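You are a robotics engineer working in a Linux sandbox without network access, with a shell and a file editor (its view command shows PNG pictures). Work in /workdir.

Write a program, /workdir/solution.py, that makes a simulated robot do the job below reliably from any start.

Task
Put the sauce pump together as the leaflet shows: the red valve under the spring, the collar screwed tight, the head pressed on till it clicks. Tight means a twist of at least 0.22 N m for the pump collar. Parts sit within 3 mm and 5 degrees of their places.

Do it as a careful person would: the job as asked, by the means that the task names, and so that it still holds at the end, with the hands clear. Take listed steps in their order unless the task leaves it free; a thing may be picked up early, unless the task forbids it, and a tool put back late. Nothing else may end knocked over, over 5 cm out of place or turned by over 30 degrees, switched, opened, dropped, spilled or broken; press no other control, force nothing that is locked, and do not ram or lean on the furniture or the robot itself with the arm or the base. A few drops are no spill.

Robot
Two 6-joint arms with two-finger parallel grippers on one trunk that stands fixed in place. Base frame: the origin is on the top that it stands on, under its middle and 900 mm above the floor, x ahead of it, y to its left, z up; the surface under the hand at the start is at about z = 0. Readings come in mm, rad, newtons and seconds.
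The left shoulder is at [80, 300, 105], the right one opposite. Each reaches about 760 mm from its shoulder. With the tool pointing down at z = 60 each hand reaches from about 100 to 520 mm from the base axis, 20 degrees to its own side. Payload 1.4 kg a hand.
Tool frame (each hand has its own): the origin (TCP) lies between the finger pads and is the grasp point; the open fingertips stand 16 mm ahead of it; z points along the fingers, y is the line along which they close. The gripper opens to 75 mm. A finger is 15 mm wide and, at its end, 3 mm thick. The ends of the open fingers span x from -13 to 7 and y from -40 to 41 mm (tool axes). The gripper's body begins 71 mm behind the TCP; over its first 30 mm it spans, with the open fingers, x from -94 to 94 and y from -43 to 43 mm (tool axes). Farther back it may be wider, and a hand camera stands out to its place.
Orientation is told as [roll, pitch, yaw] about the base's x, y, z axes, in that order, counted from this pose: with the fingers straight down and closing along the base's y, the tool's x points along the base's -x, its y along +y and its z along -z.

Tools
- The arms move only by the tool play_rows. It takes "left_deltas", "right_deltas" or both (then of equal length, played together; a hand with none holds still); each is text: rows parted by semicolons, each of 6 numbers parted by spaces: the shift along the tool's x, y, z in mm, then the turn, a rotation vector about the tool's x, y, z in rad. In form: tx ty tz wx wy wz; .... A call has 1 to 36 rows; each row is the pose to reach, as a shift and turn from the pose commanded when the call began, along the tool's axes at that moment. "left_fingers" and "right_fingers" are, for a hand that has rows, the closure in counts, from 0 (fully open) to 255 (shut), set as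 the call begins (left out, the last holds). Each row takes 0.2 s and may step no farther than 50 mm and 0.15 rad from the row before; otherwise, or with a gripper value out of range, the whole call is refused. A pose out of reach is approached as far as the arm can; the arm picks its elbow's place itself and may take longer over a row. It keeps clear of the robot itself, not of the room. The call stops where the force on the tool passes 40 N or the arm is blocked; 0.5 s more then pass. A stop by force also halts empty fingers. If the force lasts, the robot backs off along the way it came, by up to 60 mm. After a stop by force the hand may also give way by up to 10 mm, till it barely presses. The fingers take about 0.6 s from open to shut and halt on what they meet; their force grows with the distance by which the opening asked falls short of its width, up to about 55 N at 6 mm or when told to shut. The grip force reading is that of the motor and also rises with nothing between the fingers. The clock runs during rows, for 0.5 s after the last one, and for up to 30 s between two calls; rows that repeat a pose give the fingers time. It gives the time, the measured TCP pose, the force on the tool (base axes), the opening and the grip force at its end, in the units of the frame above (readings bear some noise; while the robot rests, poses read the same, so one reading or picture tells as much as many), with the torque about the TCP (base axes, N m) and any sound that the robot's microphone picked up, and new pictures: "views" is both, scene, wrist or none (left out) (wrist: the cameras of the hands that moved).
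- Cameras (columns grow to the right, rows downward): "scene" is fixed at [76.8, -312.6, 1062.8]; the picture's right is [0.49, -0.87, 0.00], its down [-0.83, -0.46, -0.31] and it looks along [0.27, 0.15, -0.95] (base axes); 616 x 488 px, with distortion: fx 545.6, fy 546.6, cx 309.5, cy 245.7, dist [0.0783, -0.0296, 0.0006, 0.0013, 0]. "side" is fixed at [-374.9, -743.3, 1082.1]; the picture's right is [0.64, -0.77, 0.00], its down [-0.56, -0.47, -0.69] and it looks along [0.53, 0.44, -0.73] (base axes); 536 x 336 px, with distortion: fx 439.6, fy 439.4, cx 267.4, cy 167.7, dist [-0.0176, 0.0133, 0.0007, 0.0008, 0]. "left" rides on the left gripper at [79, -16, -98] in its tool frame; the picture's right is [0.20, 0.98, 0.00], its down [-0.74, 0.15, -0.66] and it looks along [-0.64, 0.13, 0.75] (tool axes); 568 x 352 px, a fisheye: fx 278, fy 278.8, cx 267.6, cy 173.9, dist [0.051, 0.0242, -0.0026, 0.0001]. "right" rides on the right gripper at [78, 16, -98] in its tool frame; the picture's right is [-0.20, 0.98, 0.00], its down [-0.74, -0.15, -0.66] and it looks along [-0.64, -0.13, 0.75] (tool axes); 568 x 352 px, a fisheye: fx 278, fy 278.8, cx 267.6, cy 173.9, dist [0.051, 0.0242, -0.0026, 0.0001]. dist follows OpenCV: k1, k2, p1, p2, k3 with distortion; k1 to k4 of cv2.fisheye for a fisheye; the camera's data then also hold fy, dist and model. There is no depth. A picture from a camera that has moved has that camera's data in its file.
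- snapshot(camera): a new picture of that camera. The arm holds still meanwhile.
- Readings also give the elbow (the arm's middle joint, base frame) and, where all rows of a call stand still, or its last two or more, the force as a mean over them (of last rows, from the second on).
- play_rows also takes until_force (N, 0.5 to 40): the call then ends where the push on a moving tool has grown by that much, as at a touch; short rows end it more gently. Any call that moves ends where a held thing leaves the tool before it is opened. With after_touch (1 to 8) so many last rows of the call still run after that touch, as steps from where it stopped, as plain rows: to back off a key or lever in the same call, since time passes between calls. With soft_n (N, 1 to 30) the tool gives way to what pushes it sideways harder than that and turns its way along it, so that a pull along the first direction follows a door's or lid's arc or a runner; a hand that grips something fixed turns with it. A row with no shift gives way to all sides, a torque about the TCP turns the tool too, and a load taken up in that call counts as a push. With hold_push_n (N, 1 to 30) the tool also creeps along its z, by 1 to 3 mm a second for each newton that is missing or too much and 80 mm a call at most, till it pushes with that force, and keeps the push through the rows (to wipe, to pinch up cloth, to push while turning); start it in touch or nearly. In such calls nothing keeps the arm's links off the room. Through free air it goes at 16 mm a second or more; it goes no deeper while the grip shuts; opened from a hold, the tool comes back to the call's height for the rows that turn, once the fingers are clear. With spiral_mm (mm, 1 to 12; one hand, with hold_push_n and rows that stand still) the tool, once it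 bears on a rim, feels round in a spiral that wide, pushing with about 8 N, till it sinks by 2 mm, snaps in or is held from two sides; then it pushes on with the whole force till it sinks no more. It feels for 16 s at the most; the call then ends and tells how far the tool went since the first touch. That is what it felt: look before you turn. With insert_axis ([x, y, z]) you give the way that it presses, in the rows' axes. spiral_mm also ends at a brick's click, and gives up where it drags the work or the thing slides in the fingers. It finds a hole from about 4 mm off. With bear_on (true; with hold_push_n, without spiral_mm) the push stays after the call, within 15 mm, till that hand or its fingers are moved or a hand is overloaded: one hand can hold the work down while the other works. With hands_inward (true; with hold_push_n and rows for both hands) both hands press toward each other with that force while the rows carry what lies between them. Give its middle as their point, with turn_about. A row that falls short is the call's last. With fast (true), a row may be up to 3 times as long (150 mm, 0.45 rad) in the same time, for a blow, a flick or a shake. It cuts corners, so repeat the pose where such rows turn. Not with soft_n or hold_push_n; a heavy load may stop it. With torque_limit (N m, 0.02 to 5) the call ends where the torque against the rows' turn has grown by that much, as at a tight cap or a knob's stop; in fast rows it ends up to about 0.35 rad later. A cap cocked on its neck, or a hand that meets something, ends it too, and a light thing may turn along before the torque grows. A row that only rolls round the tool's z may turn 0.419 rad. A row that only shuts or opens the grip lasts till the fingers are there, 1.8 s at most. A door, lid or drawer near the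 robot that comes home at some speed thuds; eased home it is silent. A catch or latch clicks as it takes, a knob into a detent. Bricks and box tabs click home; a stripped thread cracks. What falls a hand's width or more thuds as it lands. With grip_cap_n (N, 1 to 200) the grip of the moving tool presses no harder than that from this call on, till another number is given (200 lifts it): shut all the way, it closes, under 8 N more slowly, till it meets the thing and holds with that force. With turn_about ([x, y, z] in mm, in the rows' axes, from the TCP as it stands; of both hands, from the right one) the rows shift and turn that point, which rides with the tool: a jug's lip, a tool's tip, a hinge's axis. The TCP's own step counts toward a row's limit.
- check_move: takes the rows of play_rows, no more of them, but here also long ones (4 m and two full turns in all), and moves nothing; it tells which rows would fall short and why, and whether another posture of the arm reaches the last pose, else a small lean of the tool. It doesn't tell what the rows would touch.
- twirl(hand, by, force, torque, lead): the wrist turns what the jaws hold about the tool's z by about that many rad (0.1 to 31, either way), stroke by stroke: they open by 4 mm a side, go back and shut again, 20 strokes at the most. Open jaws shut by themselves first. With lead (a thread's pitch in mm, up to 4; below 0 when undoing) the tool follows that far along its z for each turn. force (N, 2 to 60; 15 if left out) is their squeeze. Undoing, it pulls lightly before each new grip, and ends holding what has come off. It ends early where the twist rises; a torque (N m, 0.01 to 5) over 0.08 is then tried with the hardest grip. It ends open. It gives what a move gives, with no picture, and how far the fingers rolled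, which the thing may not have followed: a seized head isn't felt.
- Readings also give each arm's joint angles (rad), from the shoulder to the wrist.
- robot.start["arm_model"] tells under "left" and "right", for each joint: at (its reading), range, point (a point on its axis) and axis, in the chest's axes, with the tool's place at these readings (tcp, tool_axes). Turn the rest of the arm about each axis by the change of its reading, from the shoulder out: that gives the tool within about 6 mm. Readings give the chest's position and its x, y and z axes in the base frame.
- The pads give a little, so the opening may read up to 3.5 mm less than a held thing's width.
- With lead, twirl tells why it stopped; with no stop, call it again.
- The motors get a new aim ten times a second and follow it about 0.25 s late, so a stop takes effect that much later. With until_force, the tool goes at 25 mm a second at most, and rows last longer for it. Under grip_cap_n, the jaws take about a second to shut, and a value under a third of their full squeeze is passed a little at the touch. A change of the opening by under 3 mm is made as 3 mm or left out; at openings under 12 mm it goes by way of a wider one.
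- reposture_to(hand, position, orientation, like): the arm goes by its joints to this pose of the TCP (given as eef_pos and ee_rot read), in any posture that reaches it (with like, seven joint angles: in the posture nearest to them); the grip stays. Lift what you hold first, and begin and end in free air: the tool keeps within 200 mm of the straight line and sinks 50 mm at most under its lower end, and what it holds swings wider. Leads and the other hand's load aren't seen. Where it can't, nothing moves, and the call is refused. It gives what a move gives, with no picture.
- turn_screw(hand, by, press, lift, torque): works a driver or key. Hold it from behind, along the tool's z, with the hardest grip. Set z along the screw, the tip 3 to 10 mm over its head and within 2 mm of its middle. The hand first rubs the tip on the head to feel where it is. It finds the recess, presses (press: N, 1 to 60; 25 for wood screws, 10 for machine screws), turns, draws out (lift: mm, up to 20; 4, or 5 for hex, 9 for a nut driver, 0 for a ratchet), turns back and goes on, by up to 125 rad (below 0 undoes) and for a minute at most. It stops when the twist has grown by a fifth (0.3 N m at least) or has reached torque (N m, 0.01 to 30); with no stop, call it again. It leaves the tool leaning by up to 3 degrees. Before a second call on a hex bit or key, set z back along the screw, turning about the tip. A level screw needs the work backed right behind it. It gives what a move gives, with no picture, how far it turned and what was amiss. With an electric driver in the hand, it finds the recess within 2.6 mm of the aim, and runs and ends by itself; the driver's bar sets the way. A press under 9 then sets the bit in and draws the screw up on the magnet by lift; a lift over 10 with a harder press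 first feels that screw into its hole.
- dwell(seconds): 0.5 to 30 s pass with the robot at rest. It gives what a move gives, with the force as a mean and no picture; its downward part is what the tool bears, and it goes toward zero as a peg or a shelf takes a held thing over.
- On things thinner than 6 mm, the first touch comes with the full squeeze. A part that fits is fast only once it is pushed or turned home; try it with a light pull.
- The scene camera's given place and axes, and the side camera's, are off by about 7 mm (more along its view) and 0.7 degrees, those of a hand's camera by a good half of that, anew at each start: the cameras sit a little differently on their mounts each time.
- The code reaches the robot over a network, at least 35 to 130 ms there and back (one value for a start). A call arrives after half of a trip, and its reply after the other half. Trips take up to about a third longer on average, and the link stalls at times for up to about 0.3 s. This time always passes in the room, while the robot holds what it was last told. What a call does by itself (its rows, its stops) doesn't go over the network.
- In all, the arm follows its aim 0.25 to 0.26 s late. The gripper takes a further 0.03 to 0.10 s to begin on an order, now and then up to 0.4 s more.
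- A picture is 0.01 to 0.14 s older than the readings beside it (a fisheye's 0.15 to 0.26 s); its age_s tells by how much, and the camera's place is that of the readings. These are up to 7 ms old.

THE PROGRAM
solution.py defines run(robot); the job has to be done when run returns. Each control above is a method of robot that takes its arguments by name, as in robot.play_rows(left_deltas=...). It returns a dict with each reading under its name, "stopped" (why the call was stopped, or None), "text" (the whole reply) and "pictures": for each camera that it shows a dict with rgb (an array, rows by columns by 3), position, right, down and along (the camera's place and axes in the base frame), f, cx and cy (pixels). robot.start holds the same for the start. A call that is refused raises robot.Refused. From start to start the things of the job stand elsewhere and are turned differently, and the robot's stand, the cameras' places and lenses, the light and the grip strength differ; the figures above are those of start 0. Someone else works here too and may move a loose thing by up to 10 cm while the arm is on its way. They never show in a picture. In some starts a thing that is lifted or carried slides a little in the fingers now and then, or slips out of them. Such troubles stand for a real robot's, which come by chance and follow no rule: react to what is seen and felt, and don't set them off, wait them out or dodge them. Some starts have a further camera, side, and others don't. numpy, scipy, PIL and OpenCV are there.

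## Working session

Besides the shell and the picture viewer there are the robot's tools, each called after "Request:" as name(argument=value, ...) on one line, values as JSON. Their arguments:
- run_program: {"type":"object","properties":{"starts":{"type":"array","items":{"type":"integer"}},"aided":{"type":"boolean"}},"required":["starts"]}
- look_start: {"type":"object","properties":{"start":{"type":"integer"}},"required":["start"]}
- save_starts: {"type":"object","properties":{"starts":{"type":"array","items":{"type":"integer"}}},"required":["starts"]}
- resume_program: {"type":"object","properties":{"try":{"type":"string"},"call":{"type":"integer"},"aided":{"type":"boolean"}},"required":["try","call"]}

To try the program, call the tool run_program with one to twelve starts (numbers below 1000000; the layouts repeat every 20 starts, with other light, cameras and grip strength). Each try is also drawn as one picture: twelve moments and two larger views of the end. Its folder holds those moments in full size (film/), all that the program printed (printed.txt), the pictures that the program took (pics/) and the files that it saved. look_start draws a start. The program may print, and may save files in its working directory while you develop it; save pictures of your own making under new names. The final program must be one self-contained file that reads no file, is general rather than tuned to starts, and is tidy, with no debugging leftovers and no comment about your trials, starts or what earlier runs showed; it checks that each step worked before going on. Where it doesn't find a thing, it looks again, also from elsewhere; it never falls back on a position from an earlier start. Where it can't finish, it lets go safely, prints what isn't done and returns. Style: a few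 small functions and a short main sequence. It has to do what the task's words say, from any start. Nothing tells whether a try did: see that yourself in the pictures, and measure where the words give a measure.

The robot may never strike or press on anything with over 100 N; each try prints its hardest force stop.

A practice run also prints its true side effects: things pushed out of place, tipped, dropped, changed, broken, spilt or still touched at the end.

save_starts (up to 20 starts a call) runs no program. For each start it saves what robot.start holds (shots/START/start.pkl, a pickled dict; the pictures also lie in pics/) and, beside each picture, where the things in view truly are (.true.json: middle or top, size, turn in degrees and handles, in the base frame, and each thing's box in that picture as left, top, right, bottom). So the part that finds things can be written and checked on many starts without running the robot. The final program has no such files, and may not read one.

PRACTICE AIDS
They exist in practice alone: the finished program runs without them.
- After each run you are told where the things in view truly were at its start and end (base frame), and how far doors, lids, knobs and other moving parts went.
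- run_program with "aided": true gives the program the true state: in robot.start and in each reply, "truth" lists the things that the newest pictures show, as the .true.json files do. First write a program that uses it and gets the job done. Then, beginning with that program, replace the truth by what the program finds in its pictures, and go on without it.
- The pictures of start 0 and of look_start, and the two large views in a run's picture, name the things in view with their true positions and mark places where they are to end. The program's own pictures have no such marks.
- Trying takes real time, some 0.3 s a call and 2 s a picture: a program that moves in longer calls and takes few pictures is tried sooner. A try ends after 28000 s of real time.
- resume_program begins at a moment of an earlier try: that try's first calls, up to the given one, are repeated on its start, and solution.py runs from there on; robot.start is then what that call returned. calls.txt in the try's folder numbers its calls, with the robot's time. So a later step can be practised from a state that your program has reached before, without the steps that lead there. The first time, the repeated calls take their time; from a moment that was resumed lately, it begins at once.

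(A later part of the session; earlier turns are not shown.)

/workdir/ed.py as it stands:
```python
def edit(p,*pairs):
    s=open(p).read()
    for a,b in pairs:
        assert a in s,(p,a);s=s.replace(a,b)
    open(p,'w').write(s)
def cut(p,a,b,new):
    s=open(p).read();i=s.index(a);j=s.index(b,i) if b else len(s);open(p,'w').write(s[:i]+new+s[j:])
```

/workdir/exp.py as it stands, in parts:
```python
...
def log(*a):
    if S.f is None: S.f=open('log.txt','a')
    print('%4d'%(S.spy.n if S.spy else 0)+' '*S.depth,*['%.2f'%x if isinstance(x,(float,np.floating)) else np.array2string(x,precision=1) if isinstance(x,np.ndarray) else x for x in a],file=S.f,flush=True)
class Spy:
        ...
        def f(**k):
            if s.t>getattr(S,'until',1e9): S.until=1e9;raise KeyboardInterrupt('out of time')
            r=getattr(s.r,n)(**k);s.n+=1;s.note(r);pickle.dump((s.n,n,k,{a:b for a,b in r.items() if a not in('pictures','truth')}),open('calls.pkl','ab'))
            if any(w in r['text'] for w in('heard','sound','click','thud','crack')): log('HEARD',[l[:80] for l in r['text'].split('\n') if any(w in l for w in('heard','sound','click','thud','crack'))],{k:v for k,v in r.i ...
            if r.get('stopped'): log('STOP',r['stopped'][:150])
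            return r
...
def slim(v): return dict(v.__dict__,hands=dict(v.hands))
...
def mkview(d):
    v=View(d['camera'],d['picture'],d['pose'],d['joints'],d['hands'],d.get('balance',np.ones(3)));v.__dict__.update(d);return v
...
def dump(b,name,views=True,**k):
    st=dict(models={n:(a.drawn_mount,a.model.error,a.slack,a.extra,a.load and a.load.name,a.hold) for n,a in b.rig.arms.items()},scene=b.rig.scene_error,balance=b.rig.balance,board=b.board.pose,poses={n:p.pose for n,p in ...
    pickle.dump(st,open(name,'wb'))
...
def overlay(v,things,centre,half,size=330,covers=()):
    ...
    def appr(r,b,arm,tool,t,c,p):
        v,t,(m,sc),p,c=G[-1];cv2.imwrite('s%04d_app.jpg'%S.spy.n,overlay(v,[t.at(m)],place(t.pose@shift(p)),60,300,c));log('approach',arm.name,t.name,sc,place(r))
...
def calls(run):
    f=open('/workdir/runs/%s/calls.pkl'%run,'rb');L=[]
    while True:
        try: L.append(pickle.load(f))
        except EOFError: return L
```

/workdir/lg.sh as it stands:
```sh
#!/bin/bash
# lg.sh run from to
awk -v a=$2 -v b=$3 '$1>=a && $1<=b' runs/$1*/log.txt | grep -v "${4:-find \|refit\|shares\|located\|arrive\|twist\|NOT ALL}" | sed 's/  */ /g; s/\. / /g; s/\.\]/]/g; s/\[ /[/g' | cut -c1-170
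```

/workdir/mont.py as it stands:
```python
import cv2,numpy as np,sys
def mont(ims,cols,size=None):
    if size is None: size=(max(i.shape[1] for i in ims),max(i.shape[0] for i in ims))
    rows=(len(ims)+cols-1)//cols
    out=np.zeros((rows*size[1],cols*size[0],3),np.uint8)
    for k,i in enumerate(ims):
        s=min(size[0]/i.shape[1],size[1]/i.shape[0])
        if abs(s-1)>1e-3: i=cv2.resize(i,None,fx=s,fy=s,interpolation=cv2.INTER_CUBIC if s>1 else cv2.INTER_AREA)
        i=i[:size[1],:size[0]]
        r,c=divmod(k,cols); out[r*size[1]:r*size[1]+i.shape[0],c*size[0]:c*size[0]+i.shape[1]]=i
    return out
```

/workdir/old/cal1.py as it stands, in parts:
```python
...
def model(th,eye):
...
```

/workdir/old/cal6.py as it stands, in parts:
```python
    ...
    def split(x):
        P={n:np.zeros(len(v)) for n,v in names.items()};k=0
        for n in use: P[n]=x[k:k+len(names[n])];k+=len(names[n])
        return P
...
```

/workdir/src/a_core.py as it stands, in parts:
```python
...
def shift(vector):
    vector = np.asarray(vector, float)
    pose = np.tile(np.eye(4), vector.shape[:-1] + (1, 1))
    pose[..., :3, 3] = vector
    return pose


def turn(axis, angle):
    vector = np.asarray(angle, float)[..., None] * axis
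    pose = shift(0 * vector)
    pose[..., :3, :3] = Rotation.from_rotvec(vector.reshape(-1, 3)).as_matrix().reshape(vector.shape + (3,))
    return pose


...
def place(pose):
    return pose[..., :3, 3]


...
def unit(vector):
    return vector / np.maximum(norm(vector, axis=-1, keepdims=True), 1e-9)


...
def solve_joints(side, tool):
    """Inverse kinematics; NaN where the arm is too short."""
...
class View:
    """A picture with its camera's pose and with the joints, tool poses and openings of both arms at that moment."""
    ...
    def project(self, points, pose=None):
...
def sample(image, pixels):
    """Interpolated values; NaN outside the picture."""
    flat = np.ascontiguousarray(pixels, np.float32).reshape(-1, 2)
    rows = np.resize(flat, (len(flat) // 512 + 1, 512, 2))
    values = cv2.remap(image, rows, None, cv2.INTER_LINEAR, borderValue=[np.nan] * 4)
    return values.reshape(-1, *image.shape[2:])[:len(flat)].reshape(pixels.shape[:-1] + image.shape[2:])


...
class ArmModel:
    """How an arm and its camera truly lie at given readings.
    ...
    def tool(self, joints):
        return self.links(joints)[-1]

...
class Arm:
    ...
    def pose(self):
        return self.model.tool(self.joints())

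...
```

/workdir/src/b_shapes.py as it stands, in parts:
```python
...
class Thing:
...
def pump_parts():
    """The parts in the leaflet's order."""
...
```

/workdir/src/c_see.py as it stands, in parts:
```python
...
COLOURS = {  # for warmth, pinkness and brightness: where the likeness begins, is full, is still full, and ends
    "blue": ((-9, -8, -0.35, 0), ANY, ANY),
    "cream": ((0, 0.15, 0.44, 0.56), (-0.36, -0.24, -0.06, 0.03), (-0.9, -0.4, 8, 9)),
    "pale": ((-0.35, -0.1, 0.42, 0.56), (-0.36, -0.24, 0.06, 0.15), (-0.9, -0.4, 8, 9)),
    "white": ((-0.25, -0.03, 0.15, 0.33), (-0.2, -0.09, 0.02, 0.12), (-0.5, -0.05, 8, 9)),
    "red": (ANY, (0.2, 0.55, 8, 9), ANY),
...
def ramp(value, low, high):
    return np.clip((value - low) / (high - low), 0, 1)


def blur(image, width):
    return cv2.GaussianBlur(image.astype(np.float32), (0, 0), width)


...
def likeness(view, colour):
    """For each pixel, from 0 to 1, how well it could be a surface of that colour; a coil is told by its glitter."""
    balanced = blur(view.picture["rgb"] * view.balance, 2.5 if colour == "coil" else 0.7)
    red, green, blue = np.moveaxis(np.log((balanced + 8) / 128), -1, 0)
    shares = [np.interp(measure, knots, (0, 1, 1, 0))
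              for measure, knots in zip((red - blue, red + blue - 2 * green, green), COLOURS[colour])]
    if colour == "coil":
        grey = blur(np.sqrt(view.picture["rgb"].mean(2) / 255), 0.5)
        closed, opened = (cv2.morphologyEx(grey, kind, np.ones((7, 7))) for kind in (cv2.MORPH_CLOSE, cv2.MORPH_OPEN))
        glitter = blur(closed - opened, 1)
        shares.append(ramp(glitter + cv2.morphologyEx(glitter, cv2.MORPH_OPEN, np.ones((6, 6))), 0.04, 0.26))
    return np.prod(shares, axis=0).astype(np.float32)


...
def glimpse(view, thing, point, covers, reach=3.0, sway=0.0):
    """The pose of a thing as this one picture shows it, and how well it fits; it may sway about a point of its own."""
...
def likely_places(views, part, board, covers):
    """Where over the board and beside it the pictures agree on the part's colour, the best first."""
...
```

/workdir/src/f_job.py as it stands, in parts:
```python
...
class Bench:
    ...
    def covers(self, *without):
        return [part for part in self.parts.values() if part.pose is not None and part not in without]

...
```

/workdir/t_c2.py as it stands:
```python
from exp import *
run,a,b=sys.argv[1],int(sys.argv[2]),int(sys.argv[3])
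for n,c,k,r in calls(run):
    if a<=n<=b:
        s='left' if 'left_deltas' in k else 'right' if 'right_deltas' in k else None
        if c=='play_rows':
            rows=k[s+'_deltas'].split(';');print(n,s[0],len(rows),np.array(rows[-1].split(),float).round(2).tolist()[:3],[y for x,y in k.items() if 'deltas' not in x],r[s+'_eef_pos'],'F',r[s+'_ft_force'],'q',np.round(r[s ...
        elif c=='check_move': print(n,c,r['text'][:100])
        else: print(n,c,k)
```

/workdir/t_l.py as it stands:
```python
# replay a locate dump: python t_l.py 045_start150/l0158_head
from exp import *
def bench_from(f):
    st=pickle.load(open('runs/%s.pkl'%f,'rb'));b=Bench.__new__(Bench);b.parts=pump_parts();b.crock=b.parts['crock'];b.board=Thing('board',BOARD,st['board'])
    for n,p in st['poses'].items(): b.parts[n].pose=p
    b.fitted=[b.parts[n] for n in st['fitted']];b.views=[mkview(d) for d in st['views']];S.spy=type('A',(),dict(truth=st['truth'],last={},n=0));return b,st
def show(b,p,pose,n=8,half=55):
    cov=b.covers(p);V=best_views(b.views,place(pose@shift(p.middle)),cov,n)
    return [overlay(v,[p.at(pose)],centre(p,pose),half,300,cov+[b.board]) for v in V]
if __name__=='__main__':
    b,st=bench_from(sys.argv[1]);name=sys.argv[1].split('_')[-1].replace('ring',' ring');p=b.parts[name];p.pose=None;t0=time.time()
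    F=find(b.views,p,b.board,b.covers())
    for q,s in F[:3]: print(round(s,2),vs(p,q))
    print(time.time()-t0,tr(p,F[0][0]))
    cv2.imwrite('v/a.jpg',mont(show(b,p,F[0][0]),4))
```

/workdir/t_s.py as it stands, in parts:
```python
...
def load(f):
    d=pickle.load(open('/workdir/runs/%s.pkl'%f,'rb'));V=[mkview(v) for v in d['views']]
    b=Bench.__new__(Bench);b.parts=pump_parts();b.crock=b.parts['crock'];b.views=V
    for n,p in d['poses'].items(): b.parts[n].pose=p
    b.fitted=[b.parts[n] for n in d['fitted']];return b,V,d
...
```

View /workdir/start0/pics/000_side.png

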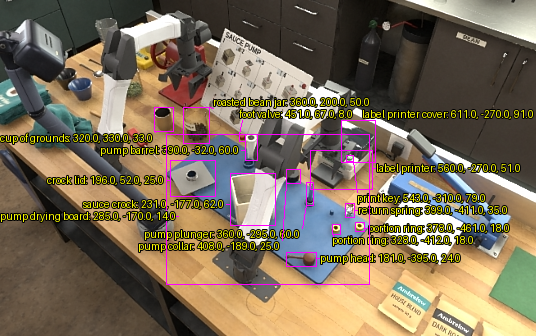

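```bash
cd /workdir; cat > t_z.py <<'E'
import re,glob,numpy as np
for d in sorted(glob.glob('runs/04[56]_*')):
    T=open(d+'/log.txt').read();L=re.findall(r'located (\w+).*?err \[(.*?)\]',T)
    z=[float(e.split()[2]) for n,e in L if n not in('crock',)]
    low=[float(x)-6 for x in re.findall(r'lower f5 left ([-\d.]+)',T)]
    ap=[(n[:4],float(s)) for n,s in re.findall(r'approach \w+ ([a-z ]+) ([\d.]+)',T) if float(s)<0.3]
    print(d[14:],'z',np.round(np.percentile(z,[10,50,90]),1),'set',np.round(low,1),ap)
E
python t_z.py; cat src/d_calib.py
```

```text
143 z [0.2 1.3 2.5] set [28.2] [('plun', 0.25), ('head', 0.2)]
144 z [-1.2  1.2  2.7] set [ 1. -1.] [('plun', 0.23), ('head', 0.21), ('head', 0.23)]
146 z [-1.8  0.1  1.6] set [] []
147 z [-0.7  0.6  2.6] set [] []
148 z [0.2 1.  1.6] set [-0.3  1.9] [('plun', 0.22), ('coll', 0.28)]
149 z [-1.3  0.3  1.8] set [0.6] [('plun', 0.21), ('coll', 0.27)]
150 z [-0.9 -0.5  2.2] set [] []
152 z [-0.4  2.5  3.2] set [1.8] []
153 z [0.1 1.1 2.7] set [0.1] [('plun', 0.25)]
156 z [-1.2  0.5  3.2] set [2.9 4.  2.5] [('plun', 0.26), ('head', 0.29)]
160 z [-2.4  0.1  3. ] set [ 3.2 -2.3 -0.2] [('plun', 0.2), ('coll', 0.21)]
161 z [0.  1.  2.1] set [-0.2] [('plun', 0.25), ('coll', 0.29)]
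162 z [-0.6  1.   2.9] set [ 3.1  1.9  3.7  4.4 -2.5] [('plun', 0.19)]
165 z [-0.1  2.6  4. ] set [ 3.3  4.5  2.2 -2.3 -0.3] [('plun', 0.23)]
171 z [0.2 2.1 3.3] set [7.7 0.2] [('plun', 0.25), ('plun', 0.24)]
174 z [-0.3  0.5  3. ] set [ 2.4  3.1  1.1 -1.4] [('plun', 0.23), ('coll', 0.28), ('head', 0.25), ('lid', 0.26), ('lid', 0.23)]
175 z [-0.4  1.4  2.7] set [2.3 1.8 1.5] [('plun', 0.29)]
177 z [0.4 2.9 4.6] set [2.  1.8 1.9 6.5] [('plun', 0.28), ('coll', 0.21)]
178 z [0.3 0.8 2.2] set [-4.2] []
179 z [0.  0.8 3.1] set [2.3 5.3] []
# ---------------------------------------------------------------- calibration

# Looks over the top for the left arm, mirrored for the right: x, y, z, then heading, lean and roll in degrees.
LOOKS = [(250, 280, 230, 0, 35, 0), (370, 330, 200, -35, 30, 0), (380, 120, 250, -10, 40, 25),
         (260, 60, 170, -60, 15, 0), (330, -60, 190, -30, 35, -25), (270, 170, 220, 10, 50, 0),
         (340, 180, 160, -55, 25, 30), (300, 40, 240, -10, 35, -30)]
# Straight edges of a finger in the tool's frame, y counted from its inner face: start, end, outward direction.
FINGER_EDGES = np.array([[(5.94, 2.6, 14.53), (6.57, 6.93, -12.85), Y], [(6.57, 6.93, -12.85), (7.23, 16.75, -38), Y],
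                         [(5.94, 0, 14.53), (5.94, 2.6, 14.53), Z], [(-6.11, 0, 14.53), (-18.63, 0, 0.53), -Y],
                         [(-18.63, 0, 0.53), (-57.09, 2.13, -45), -Y]])
ARM_SPREAD = np.array([0.01, 0.012, 0.012, 0.04, 0.04, 0.04, 2.5, 2.5, 3.5, 0.004, 0.004, 0.004, 0.003, 2, 2, 1.2])
SCENE_SPREAD = np.array([7, 7, 15, 0.01, 0.01, 0.01])
STRAY_SPREAD = np.array([0.05, 0.1, 0.1, 0.1, 0.1, 0.1]) * DEG
BOARD_SPREAD = np.array([30, 30, 0.01, 1e-5, 1e-5, 0.05])


def finger_edge_errors(arm, views):
    """Finds the open fingers in an arm's pictures; returns their pixel errors as a function of the mount's error."""
    grey = np.quantile([view.picture["rgb"].mean(2) for view in views], 0.7, axis=0)
    image = cv2.GaussianBlur(np.minimum(grey / 255, 0.7) ** 2.2, (0, 0), 0.7).astype(np.float32)
    edges = [(start + share * (end - start) + views[0].hands[arm.name][1] / 2 * Y, outwards, unit(end - start))
             for start, end, outwards in FINGER_EDGES for share in np.linspace(0.15, 0.85, 2 + int(norm(end - start) / 4))]
    points, outwards, along = np.moveaxis(np.concatenate([edges, np.array(edges) * [1, -1, 1]]), 1, 0)
    mount_error = np.zeros(6)
    for spread in (12, 8, 5, 3, 2, 1.5):
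        pixels, normals = pixels_across(views[0], points, outwards, along, arm.drawn_mount @ from_row(mount_error))
        offsets = np.arange(-2.5 * spread - 1, 2.5 * spread + 1.1, 0.5)
        profiles = sample(image, pixels[:, None] + offsets[:, None] * normals[:, None])
        found, strength = strongest_step(np.gradient(profiles, axis=1), offsets, spread)
        weights = np.minimum(strength / 0.01, 1) * 3 / spread

        def errors(error, pixels=pixels, normals=normals, found=found, weights=weights):
            moved = views[0].project(points, arm.drawn_mount @ from_row(error)) - pixels
            return weights * ((moved * normals).sum(1) - found)

        mount_error = ARM_SPREAD[6:12] * robust_step(lambda x: errors(x * ARM_SPREAD[6:12]), mount_error / ARM_SPREAD[6:12])
    return errors


def match_features(views):
    """Indices of two views and the two rays, for each feature that both of them show."""
    sift, features, matches = cv2.SIFT_create(contrastThreshold=0.015), [], []
    for view in views:
        brightest = np.max([other.picture["rgb"].mean(2) for other in views if other.camera == view.camera], axis=0)
        beside_fingers = cv2.erode((brightest > 110).astype(np.uint8), np.ones((11, 11)))
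        grey = cv2.cvtColor(view.picture["rgb"], cv2.COLOR_RGB2GRAY)
        spots, codes = sift.detectAndCompute(grey, None if view.camera == "scene" else beside_fingers)
        features.append((view.rays(cv2.KeyPoint_convert(spots) - 0.25), np.sqrt(codes / codes.sum(1, keepdims=True))))
    for i, j in itertools.combinations(range(len(views)), 2):
        distance = 1 - features[i][1] @ features[j][1].T
        partner, nearest = distance.argmin(1), np.partition(distance, 1, axis=1)
        clear = (nearest[:, 0] < 0.6 * nearest[:, 1]) & (distance.argmin(0)[partner] == np.arange(len(partner)))
        matches += [(i, j, features[i][0][k], features[j][0][partner[k]]) for k in np.nonzero(clear)[0]]
    return [np.array(column) for column in zip(*matches)]


def ray_errors(cameras, matches):
    """For each matched feature: by how many pixels its two rays miss each other."""
    first, second, u, v = matches
    u, v = np.einsum("nab,nb->na", cameras[first, :3, :3], u), np.einsum("nab,nb->na", cameras[second, :3, :3], v)
    base = place(cameras[second]) - place(cameras[first])
    a, b = np.cross(base, u), np.cross(base, v)
    return 278 * (a * v).sum(1) / np.sqrt((a * a).sum(1) + (b * b).sum(1))


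def calibrate(rig, views, board):
    """Finds the errors of arms and cameras that make all pictures agree; corrects the views and the board."""
    spreads = [ARM_SPREAD, ARM_SPREAD, SCENE_SPREAD, BOARD_SPREAD, np.tile(STRAY_SPREAD, len(views))]
    fingers = [finger_edge_errors(arm, [view for view in views if view.camera == name]) for name, arm in rig.arms.items()]
    matches, first_board = match_features(views), board.pose
    joints = {name: np.array([view.joints[name] for view in views]) for name in rig.arms}
    drawn = np.array([camera_pose(view.picture) for view in views])

    def state(scaled):
        *arms, scene, moved, stray = np.split(scaled * np.concatenate(spreads), np.cumsum([len(s) for s in spreads[:-1]]))
        models = {name: ArmModel(arm.side, arm.drawn_mount, error) for (name, arm), error in zip(rig.arms.items(), arms)}
        poses = {name: model.tool(joints[name] + stray.reshape(-1, 6)) @ model.mount for name, model in models.items()}
        poses["scene"] = drawn @ from_row(scene)
        cameras = np.array([poses[view.camera][k] for k, view in enumerate(views)])
        return models, scene, cameras, first_board @ from_row(moved)

    def residuals(scaled):
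        models, _, cameras, board_pose = state(scaled)
        mounts = [errors(model.error[6:12]) for errors, model in zip(fingers, models.values())]
        edges = [errors(board_pose, camera) for errors, camera in zip(rims, cameras)]
        return np.concatenate([ray_errors(cameras, matches) / tolerance, *mounts, *edges])

    scaled = np.zeros(sum(map(len, spreads)))
    for tolerance, edge_spread in ((30, 0), (12, 0), (5, 0), (2.5, 0), (2, 8), (2, 4), (1.5, 2), (1.5, 1)):
        rims = [outline_errors(view, board, [], edge_spread) for view in views if edge_spread]
        scaled = robust_step(residuals, scaled)
        models, rig.scene_error, cameras, board.pose = state(scaled)
        for view, camera in zip(views, cameras):
            view.pose = camera
            view.hands = {name: (model.tool(view.joints[name]), view.hands[name][1]) for name, model in models.items()}
    for name, arm in rig.arms.items():
        arm.model = models[name]


def balance_colours(rig, views, board):
    """Sets each camera's gains so that the board looks the same to all."""
    points = apply(board.pose, np.transpose(grid(np.arange(-120, 121, 8), np.arange(-300, 301, 8), [BOARD_TOP])))
    for camera, gains in rig.balance.items():
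        colours = np.vstack([sample(blur(view.picture["rgb"], 1), view.project(points[shown(view, points, [])]))
                             for view in views if view.camera == camera])
        gains[:] = BOARD_COLOUR / np.median(colours[colours[:, 2] > 1.15 * colours[:, 0] + 3], axis=0)
    likeness.cache_clear()
```

```bash
cd /workdir; ./lg.sh 046_start161 405 640 'find \|refit\|shares\|arrive\|twist' | grep -v "LID\|pump \|SURVEY\|FREE" | head -30| cut -c1-140; ./lg.sh 046_start160 1000 1060 'refit\|shares\|arrive\|twist' | cut -c1-160; ls runs/046_start161/*app.jpg | tr '\n' ' ' | sed 's/runs.046_start161.//g'
```

```text
 416 lower f25 left -2.9 maxF 21 [-2.2 -1.8 0.5] off [0.2 0.6]
 418 sight barrel 0.23/0.56 0.23/0.57 at [-0.5 0.3 -12.6] t0.7 dp [-0.5 -0.6 -0 ] dt [0.3 0.2 -0.4] TRUE [1 0 116] t1 dy-31 L [1 -1 94] t0 d
 418 ENTER True
 431 lower f33 left 13.4 maxF 34 [1 0.7 2.2] off [0.8 -0.8]
 435 watch d219 down 32 off-y 3
 437 INSPECT 0.22/0.56 0.22/0.57 [-0.1 -0.1 102.6] t0.7 y149.7 TRUE [1 -1 102] t1 dy-30 L [1 -1 94] t0 dy0 crock 65] t0 y-90 err [3.9 0.8 2.
 448 MOUNT collar cpu 132 t 784 mem 248
 448 BRING
 448 plan collar True left score 16.92 lean 45 h 17 end t0 [296 -227 25] t0 y90 err [0.6 0.2 0.4] T t0 y14
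 455 TROUBLE the collar is not where it was
 496 located collar [295 -226 26] t0 y90 err [-0.2 0.6 0.7] T t0 y14
 496 BRING
 496 plan collar True right score 20.85 lean 45 h 17 end t0 [295 -226 26] t0 y90 err [-0.2 0.6 0.7] T t0 y14
 500 TROUBLE the collar is not where it was
 539 located collar [295 -226 26] t2 y90 err [-0.4 1.1 1 ] T t0 y14
 539 BRING
 539 plan collar True right score 18.91 lean 45 h 17 end t0 [295 -226 26] t2 y90 err [-0.4 1.1 1 ] T t0 y14
 543 TROUBLE the collar is not where it was
 582 located collar [295 -226 27] t3 y90 err [-0.3 1.2 1.5] T t0 y14
 582 BRING
 582 plan collar True left score 19.18 lean 45 h 17 end t0 [295 -226 27] t3 y90 err [-0.3 1.2 1.5] T t0 y14
 589 TROUBLE the collar is not where it was
 629 located collar [295 -225 27] t1 y90 err [-0.4 1.5 1.6] T t0 y14
 629 BRING
 629 plan collar True right score 18.79 lean 45 h 17 end t0 [295 -225 27] t1 y90 err [-0.4 1.5 1.6] T t0 y14
 632 approach right collar 0.29 [0.8 -0.3 0.3]
 635 closed 43.90 46.00
 640 watch d250 down 19 off-y 1
1003 approach right head 0.38 [-0.7 1.9 -1.1]
1006 closed 33.00 34.00
1007 SET_DOWN
1020 lower f5 left 3.7 maxF 7 [-2 -2 1.8] off [0.1 0.7]
1036 find head [([306.0, 58.0], 0.49)]
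1036 located head [307 82 24] t2 y177 err [1.9 0.7 -0.2] T t0 y178
1036 BRING
1036 plan head True left score 15.86 lean 45 h 18 end t0 [307 82 24] t2 y177 err [1.9 0.7 -0.2] T t0 y178
1043 approach left head 0.35 [1.7 0.1 1.3]
1046 closed 33.30 34.00
1051 watch d191 down 1 off-y 5
1053 sight plunger 0.23/0.33 0.27/0.35 at [-1.3 -4.9 16.5] t5.6 y-33.9 dp [5.3 -5.7 1.2] dt [2.6 -0.3 0.1] TRUE [4 -2 213] t3 dy-22 tt1.2 [2 0 102] t1 dy69
1053 TROUBLE a place is out of the left arm's reach
1053 FREE_HANDS
1057 SET_DOWN
s0101_app.jpg s0148_app.jpg s0205_app.jpg s0244_app.jpg s0287_app.jpg s0383_app.jpg s0632_app.jpg s0690_app.jpg s0781_app.jpg s0831_app.jpg s0890_app.jpg s0918_app.jpg 
```

```bash
cd /workdir; ls runs/046_start161/pics | grep -E "^(45[0-9]|500|543|589|632)_" | tr '\n' ' '; python - <<'E'
import cv2,glob,numpy as np
from mont import mont
fs=[glob.glob('runs/046_start161/pics/%d_*.png'%n)[0] for n in (455,500,543,632)]
cv2.imwrite('v/a.jpg',mont([cv2.imread(f) for f in fs],2))
E
```

```text
589_right.json 589_right.png Traceback (most recent call last):
  File "<stdin>", line 3, in <module>
IndexError: list index out of range
```

View /workdir/v/a.jpg

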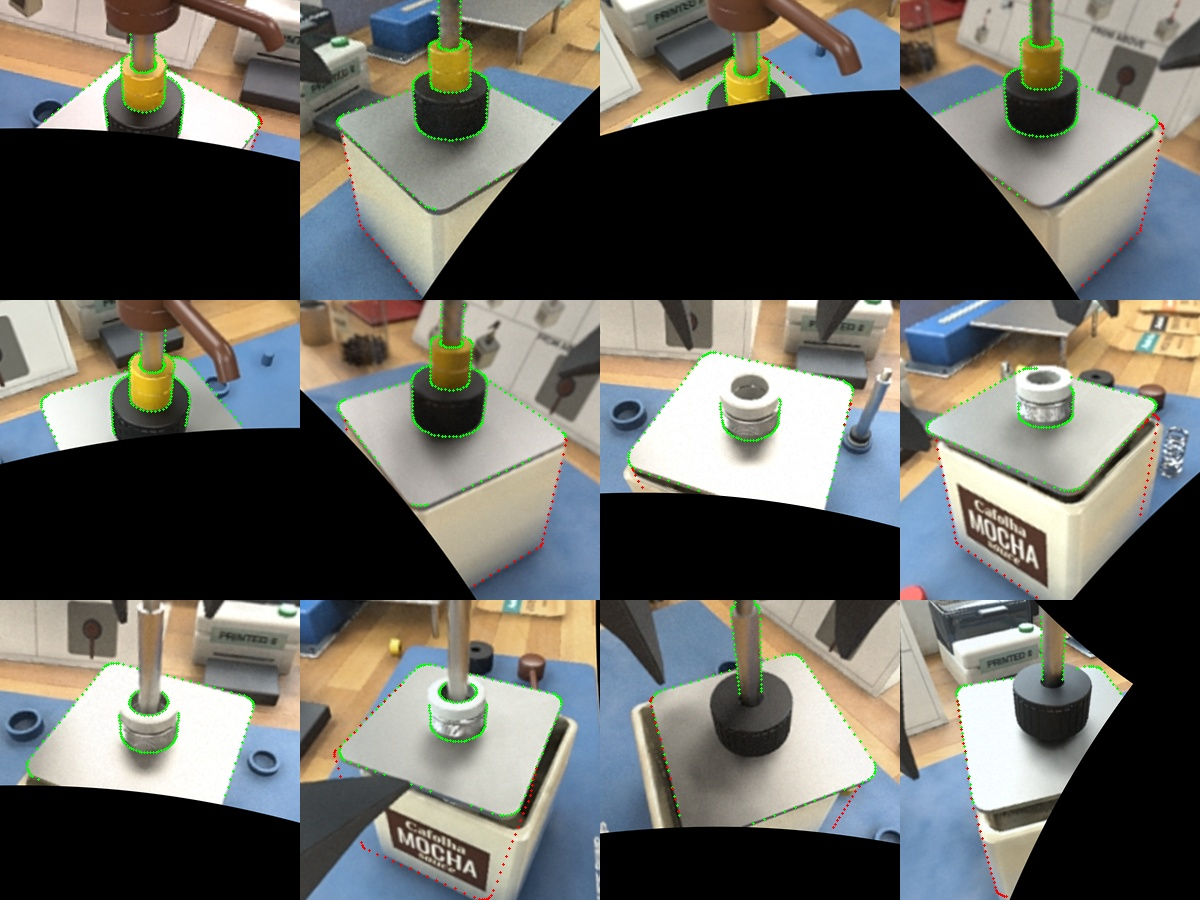

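```bash
cd /workdir; cat >> exp.py <<'E'
def pic_of(run,n):
    k=[c[0] for c in calls(run) if c[1]=='snapshot'].index(n)
    return [f for f in sorted(glob.glob('/workdir/runs/%s/pics/*.png'%run),key=lambda f:int(f.split('/')[-1].split('_')[0])) if '/000_' not in f][k]
E
python - <<'E'
from exp import *
fs=[pic_of('046_start161',n) for n in (455,500,543,632)];print(fs)
cv2.imwrite('v/a.jpg',mont([cv2.imread(f) for f in fs],2))
E
```

```text
['/workdir/runs/046_start161/pics/502_left.png', '/workdir/runs/046_start161/pics/549_right.png', '/workdir/runs/046_start161/pics/593_right.png', '/workdir/runs/046_start161/pics/685_right.png']
```

View /workdir/v/a.jpg

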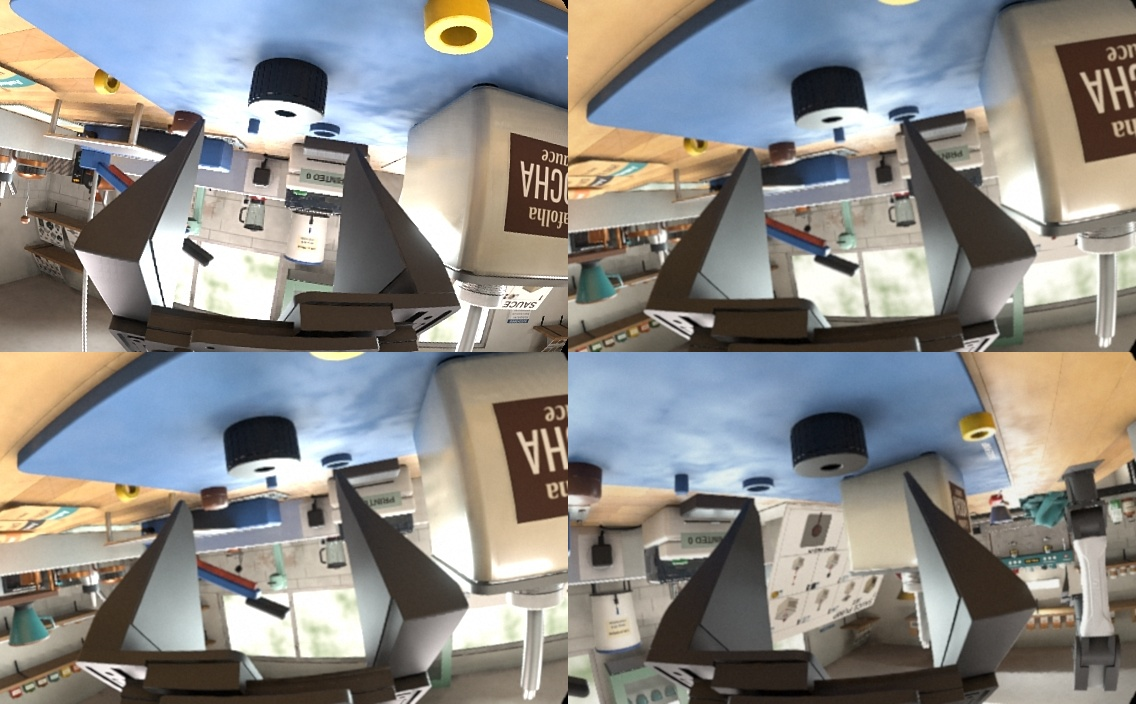

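```bash
cd /workdir; cat >> t_l.py <<'E'
E
cat > t_ap.py <<'E'
# approach corpus: python t_ap.py build | eval
from t_l import *
import json,re
def view_at(run,n,C,st,pics):
    d=json.load(open(pics[n][:-3]+'json'));d=d.get('camera',d) if not 'f' in d else d
    cam=C[n][2]['camera'];d['rgb']=cv2.imread(pics[n])[:,:,::-1].copy();m=max(k for k in C if k<n and 'left_eef_pos' in C[k][3]);r=C[m][3];J={};H={}
    for s in SIDES:
        mm=st['models'][s];model=ArmModel(SIDES[s],mm[0],mm[1]);roll,pitch,h=r[s+'_ee_rot']
        J[s]=solve_joints(SIDES[s],shift(r[s+'_eef_pos'])@turn(Z,h)@turn(Y,pitch)@turn(X,roll)@turn(Y,np.pi));H[s]=(model.tool(J[s]),r[s+'_opening'])
        if s==cam: pose=H[s][0]@model.mount
    return View(cam,d,pose,J,H,st['balance'][cam])
if sys.argv[1]=='build':
    out=[]
    for d in sorted(glob.glob('runs/04[5-9]_*')):
        run=d[5:];C={c[0]:c for c in calls(run)};sn=[n for n in C if C[n][1]=='snapshot']
        pics=dict(zip(sn,[f for f in sorted(glob.glob(d+'/pics/*.png'),key=lambda f:int(f.split('/')[-1].split('_')[0])) if '/000_' not in f]))
        T=open(d+'/log.txt').read()
        for name in('collar','plunger','head','spring','valve','barrel','lid'):
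            f=glob.glob(d+'/b*_%s.pkl'%name)
            if not f: continue
            b,st=bench_from(f[0][5:-4]);m=[x for x in re.finditer(r'(\d+) +(approach \w+ %s|TROUBLE the %s is not where)'%(name,name),T) if int(x[1])>st['n']]
            if m and int(m[0][1]) in pics:
                v=view_at(run,int(m[0][1]),C,st,pics);out.append((run,name,slim(v),st['poses'],st['board'],'TROUBLE' in m[0][2]))
    pickle.dump(out,open('v/appr.pkl','wb'));print(len(out))
else:
    R={};ims=[]
    for run,name,v,poses,board,bad in pickle.load(open('v/appr.pkl','rb')):
        if len(sys.argv)>2 and name not in sys.argv[2]: continue
        P=pump_parts();v=mkview(v);p=P[name].at(poses[name]);cov=[P[n].at(q) for n,q in poses.items() if n!=name and q is not None]+[Thing('board',BOARD,board)];pt=p.grips[0][0]*Z
        q,s=glimpse(v,p,pt,cov);gone=np.max([glimpse(v,p.at(shift(d)@p.pose),pt,cov)[1] for d in(np.cross(Z,unit(place(p.pose-v.pose)))*[[60],[-60]])])
        R.setdefault(name,[]).append('%s:%.0f/%.0f%s'%(run[-3:],100*s,100*gone,'!'*bad))
        if s<0.24 or bad: ims.append(overlay(v,[p.at(q)],place(p.pose@shift(p.middle)),60,240,cov))
    for n in R: print(n,*R[n])
    if ims: cv2.imwrite('v/a.jpg',mont(ims[:15],5))
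E
python t_ap.py build; python t_ap.py eval
```

```text
114
collar 143:29/1 144:36/4 147:33/3 148:36/1 149:25/3 153:43/12 156:33/13 160:21/9 161:14/1! 162:30/3 165:46/3 174:27/9 175:45/3 177:22/9 178:43/11
plunger 143:24/8 144:25/7 147:31/6 148:23/8 149:21/6 153:29/7 156:25/6 160:21/7 161:26/7 162:22/8 165:23/9 171:26/19 174:26/7 175:29/7 177:28/6 178:31/5
head 143:21/0 144:61/62 147:56/0 156:31/4 160:38/2 161:45/0 162:53/1 174:21/7 175:55/2 178:51/0
spring 143:61/0 144:52/10 147:53/6 148:56/0 149:61/0 153:58/0 156:49/0 160:70/0 161:58/1 162:49/49 165:51/0 171:33/33 174:64/0 175:62/15 177:51/0 178:62/16 179:64/9
valve 143:63/0 144:65/0 146:56/0 147:64/0 148:50/0 149:56/0 153:60/0 156:51/0 160:55/0 161:65/0 162:0/0! 165:61/6 171:45/0 174:59/0 175:58/0 177:51/0 178:62/0 179:64/3
barrel 143:49/9 144:39/7 146:55/5 147:45/4 148:38/6 149:43/10 152:50/4 153:66/5 156:55/3 160:42/6 161:36/7 162:56/9 165:51/6 171:49/15 174:54/5 175:45/10 177:49/9 178:50/6 179:56/4
lid 143:57/5 144:54/5 146:60/22 147:51/5 148:55/5 149:47/11 152:52/12 153:57/13 156:60/11 160:49/5 161:57/12 162:53/19 165:5/19! 171:48/10 174:46/10 175:44/11 177:50/5 178:59/5 179:55/19
```

```bash
cd /workdir; cat > p1.py <<'E'
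from ed import *
edit('src/c_see.py',('''    shares = [np.interp(measure, knots, (0, 1, 1, 0))
              for measure, knots in zip((red - blue, red + blue - 2 * green, green), COLOURS[colour])]
''','''    warmth = red - blue
    if colour == "black":  # it mirrors the blue board
        warmth = np.maximum(warmth, np.minimum(warmth + ramp(-green, 0.5, 1.5), 0))
    shares = [np.interp(measure, knots, (0, 1, 1, 0))
              for measure, knots in zip((warmth, red + blue - 2 * green, green), COLOURS[colour])]
'''))
E
PYTHONPATH=. python p1.py; python t_ap.py eval collar,plunger; python - <<'E'
from exp import *
for run,name,v,poses,board,bad in pickle.load(open('v/appr.pkl','rb')):
    if name=='collar':
        v=mkview(v);p=poses[name];e=unit((place(v.pose)-place(p))*[1,1,0]);B=blur(v.picture['rgb']*v.balance,1.5);o=[]
        for pt in(place(p)+23*e+12*Z,place(p)+26*Z+14*e):
            r,g,b=np.log((sample(B,v.project(pt[None]))[0]+8)/128);o+=[r-b,r+b-2*g,g]
        print(run[-3:],np.round(o,2))
E
```

```text
collar 143:42/3 144:49/5 147:42/3 148:61/1 149:41/3 153:55/13 156:57/14 160:28/9 161:42/1! 162:43/3 165:49/2 174:47/11 175:50/3 177:38/9 178:58/10
plunger 143:23/8 144:26/7 147:31/6 148:23/8 149:22/6 153:29/7 156:25/6 160:21/7 161:27/7 162:22/8 165:23/9 171:26/19 174:26/7 175:25/7 177:28/6 178:32/5
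143 [ 0.24  0.02 -1.32  0.03 -0.03 -0.25]
144 [-0.25 -0.01 -1.48  0.02 -0.03 -0.03]
147 [-0.19  0.05 -1.49 -0.05  0.   -1.19]
148 [-0.35 -0.02 -1.38  0.01 -0.04 -0.44]
149 [-0.33  0.08 -1.49 -0.09 -0.06  0.03]
153 [-0.25 -0.02 -1.38  0.05 -0.05 -0.48]
156 [-0.23  0.02 -1.32 -0.02 -0.03 -0.55]
160 [ 0.02  0.04 -1.27  0.01 -0.03  0.19]
161 [-0.3   0.05 -1.32 -0.2  -0.03 -0.81]
162 [-0.25  0.01 -1.4  -0.   -0.01 -1.17]
165 [ 0.01  0.03 -1.42  0.07 -0.02 -0.43]
174 [-0.4   0.02 -1.51 -0.02 -0.04 -0.85]
175 [-0.    0.03 -1.27  0.11  0.02 -0.97]
177 [-0.07  0.08 -1.55  0.   -0.11  0.16]
178 [-0.15 -0.   -1.39  0.07 -0.03 -0.35]
```

```bash
cd /workdir; cat > t_x2.py <<'E'
from t_l import *
b,st=bench_from('046_start171/l0203_barrel');p=b.parts['barrel'];p.pose=None;t=st['truth']['pump barrel'];print(t,len(b.views))
pl,vo=likely_places(b.views,p,b.board,b.covers());print(pl[:10,:2].round(),vo[:10])
c=np.array(t['centre'],float);V=sorted(b.views,key=lambda v:norm(place(v.pose)-c))[:8]
ims=[]
for v in V:
    ims.append(overlay(v,[],c,90,260));w=mkview(dict(slim(v),picture=dict(v.picture,rgb=np.uint8(np.dstack([likeness(v,'white')]*3)*255))));ims.append(overlay(w,[],c,90,260))
cv2.imwrite('v/a.jpg',mont(ims,4))
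E
python t_x2.py
```

```text
{'name': 'pump barrel', 'centre': [345.0, -160.0, 28.0], 'size': [35.0, 35.0, 96.0], 'yaw': 139.0, 'tilt': 88, 'foot_top_z': [4.0, 52.0]} 10
[[ 541.  101.]
 [ 516.  293.]
 [ 541.  169.]
 [ 542.  -11.]
 [ 481.  225.]
 [ 541.  237.]
 [ 496.  277.]
 [ 464. -471.]
 [ 489.  161.]
 [ 525.  205.]] [0.42 0.38 0.38 0.36 0.33 0.32 0.32 0.32 0.32 0.32]
```

View /workdir/v/a.jpg

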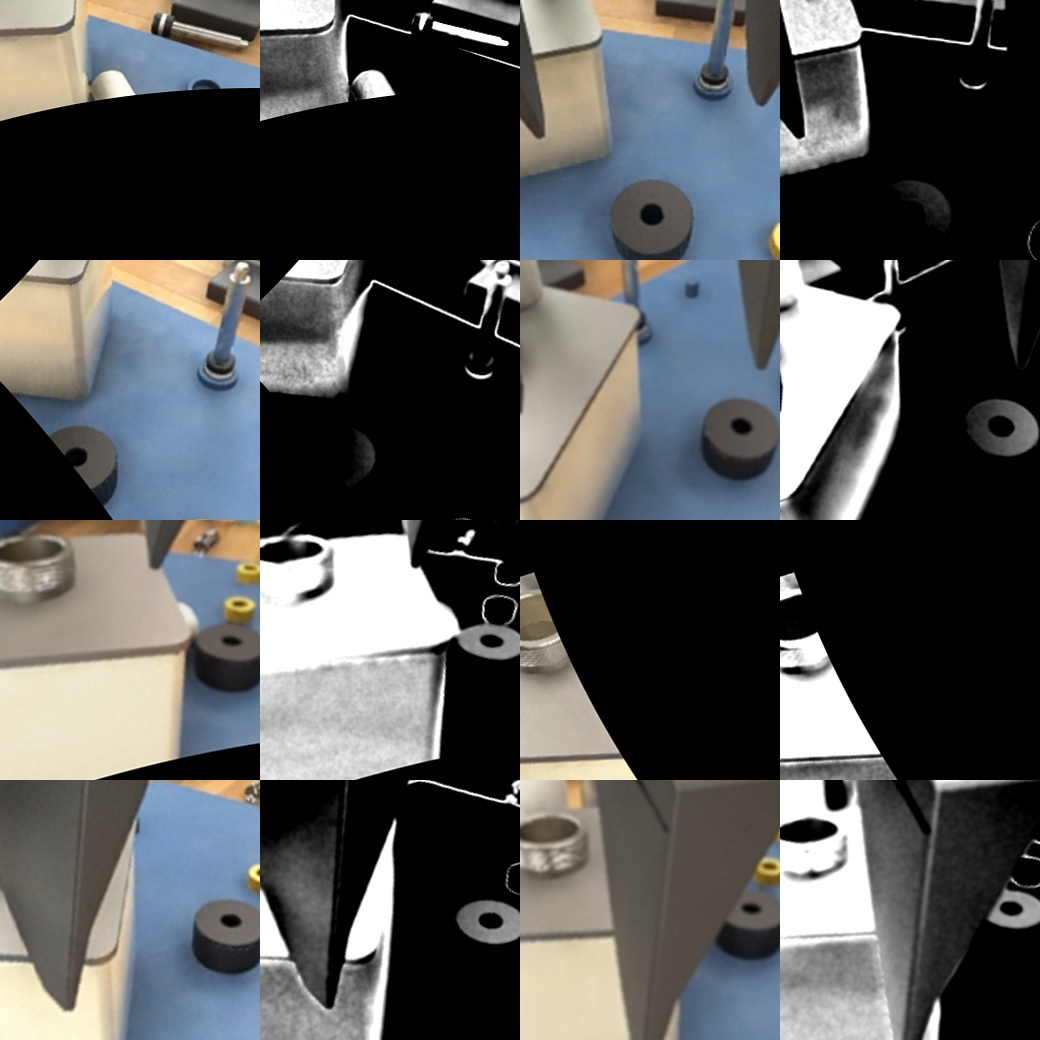

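```bash
cd /workdir; python t_c2.py 046_start171 156 193 | grep -v check_move | cut -c1-130 | awk 'NR<9 || NR>20'; python - <<'E'
from t_l import *
b,st=bench_from('046_start171/l0203_barrel')
cv2.imwrite('v/a.jpg',mont([cv2.resize(v.picture['rgb'][:,:,::-1],(454,300)) for v in b.views[:9]],3))
E
```

```text
156 r 4 [0.0, 0.0, 0.0] [255] [458.7, -158.3, 120.4] F [0.7, -0.1, 3.0] q [0.36, 0.28, 0.0, 1.56, 0.8, 1.62, 0.04] 34.2 
157 r 7 [-12.6, -1.26, -32.59] [] [455.7, -161.2, 155.4] F [-1.9, -0.4, -1.8] q [0.35, 0.28, 0.0, 1.42, 0.95, 1.62, 0.04] 34.2 
159 r 17 [21.55, 132.22, -129.28] [] [328.6, -70.0, 294.6] F [-0.9, -0.7, -2.9] q [0.71, 0.08, 0.0, 1.11, 1.32, 1.54, -0.1] 0.0 st
160 l 2 [-0.1, -0.0, -0.2] [] [60.0, 557.6, 238.7] F [-0.6, 0.0, 0.5] q [-1.57, -0.18, 0.0, 1.54, 1.36, 1.57, -0.0] 75.0 
161 r 2 [0.83, 0.21, -0.12] [] [328.2, -70.7, 294.2] F [0.0, 0.3, 0.1] q [0.71, 0.08, 0.0, 1.11, 1.32, 1.55, -0.1] 0.0 
162 r 4 [0.0, 0.0, 0.0] [204] [328.0, -70.4, 294.2] F [0.4, -0.8, 0.3] q [0.71, 0.08, 0.0, 1.11, 1.32, 1.55, -0.1] 15.1 
163 r 6 [-0.47, -0.33, -54.07] [] [308.6, -88.6, 332.5] F [-1.3, -2.0, -2.0] q [0.7, 0.11, 0.0, 0.88, 1.52, 1.54, -0.1] 15.1 
165 r 28 [474.27, -140.13, -222.24] [0] [59.3, -561.5, 240.5] F [-0.2, -0.9, 1.5] q [-1.57, -0.18, 0.0, 1.53, 1.35, 1.58, 0.0] 75.
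184 snapshot {'camera': 'right'}
186 r 9 [-85.08, 193.54, 6.72] [0] [263.4, 42.6, 157.6] F [-1.1, -2.8, -1.9] q [0.95, 0.45, 0.0, 1.13, 1.41, 1.61, 1.14] 75.0 
187 snapshot {'camera': 'right'}
189 r 10 [-18.7, 72.64, -3.13] [0] [296.5, 106.4, 168.5] F [-1.8, 0.4, -0.1] q [0.81, 0.56, 0.0, 1.09, 1.09, 1.05, 0.72] 75.0 
190 snapshot {'camera': 'right'}
192 r 21 [-14.93, -349.6, -350.13] [0] [417.9, -367.5, 234.0] F [2.2, -0.9, 1.0] q [-0.35, 0.14, 0.0, 1.3, 1.24, 1.31, 0.37] 75.0 
193 r 20 [133.49, -326.69, -196.71] [0] [58.7, -561.1, 239.2] F [-0.5, -1.5, 0.7] q [-1.57, -0.18, 0.0, 1.54, 1.35, 1.58, -0.0] 75
```

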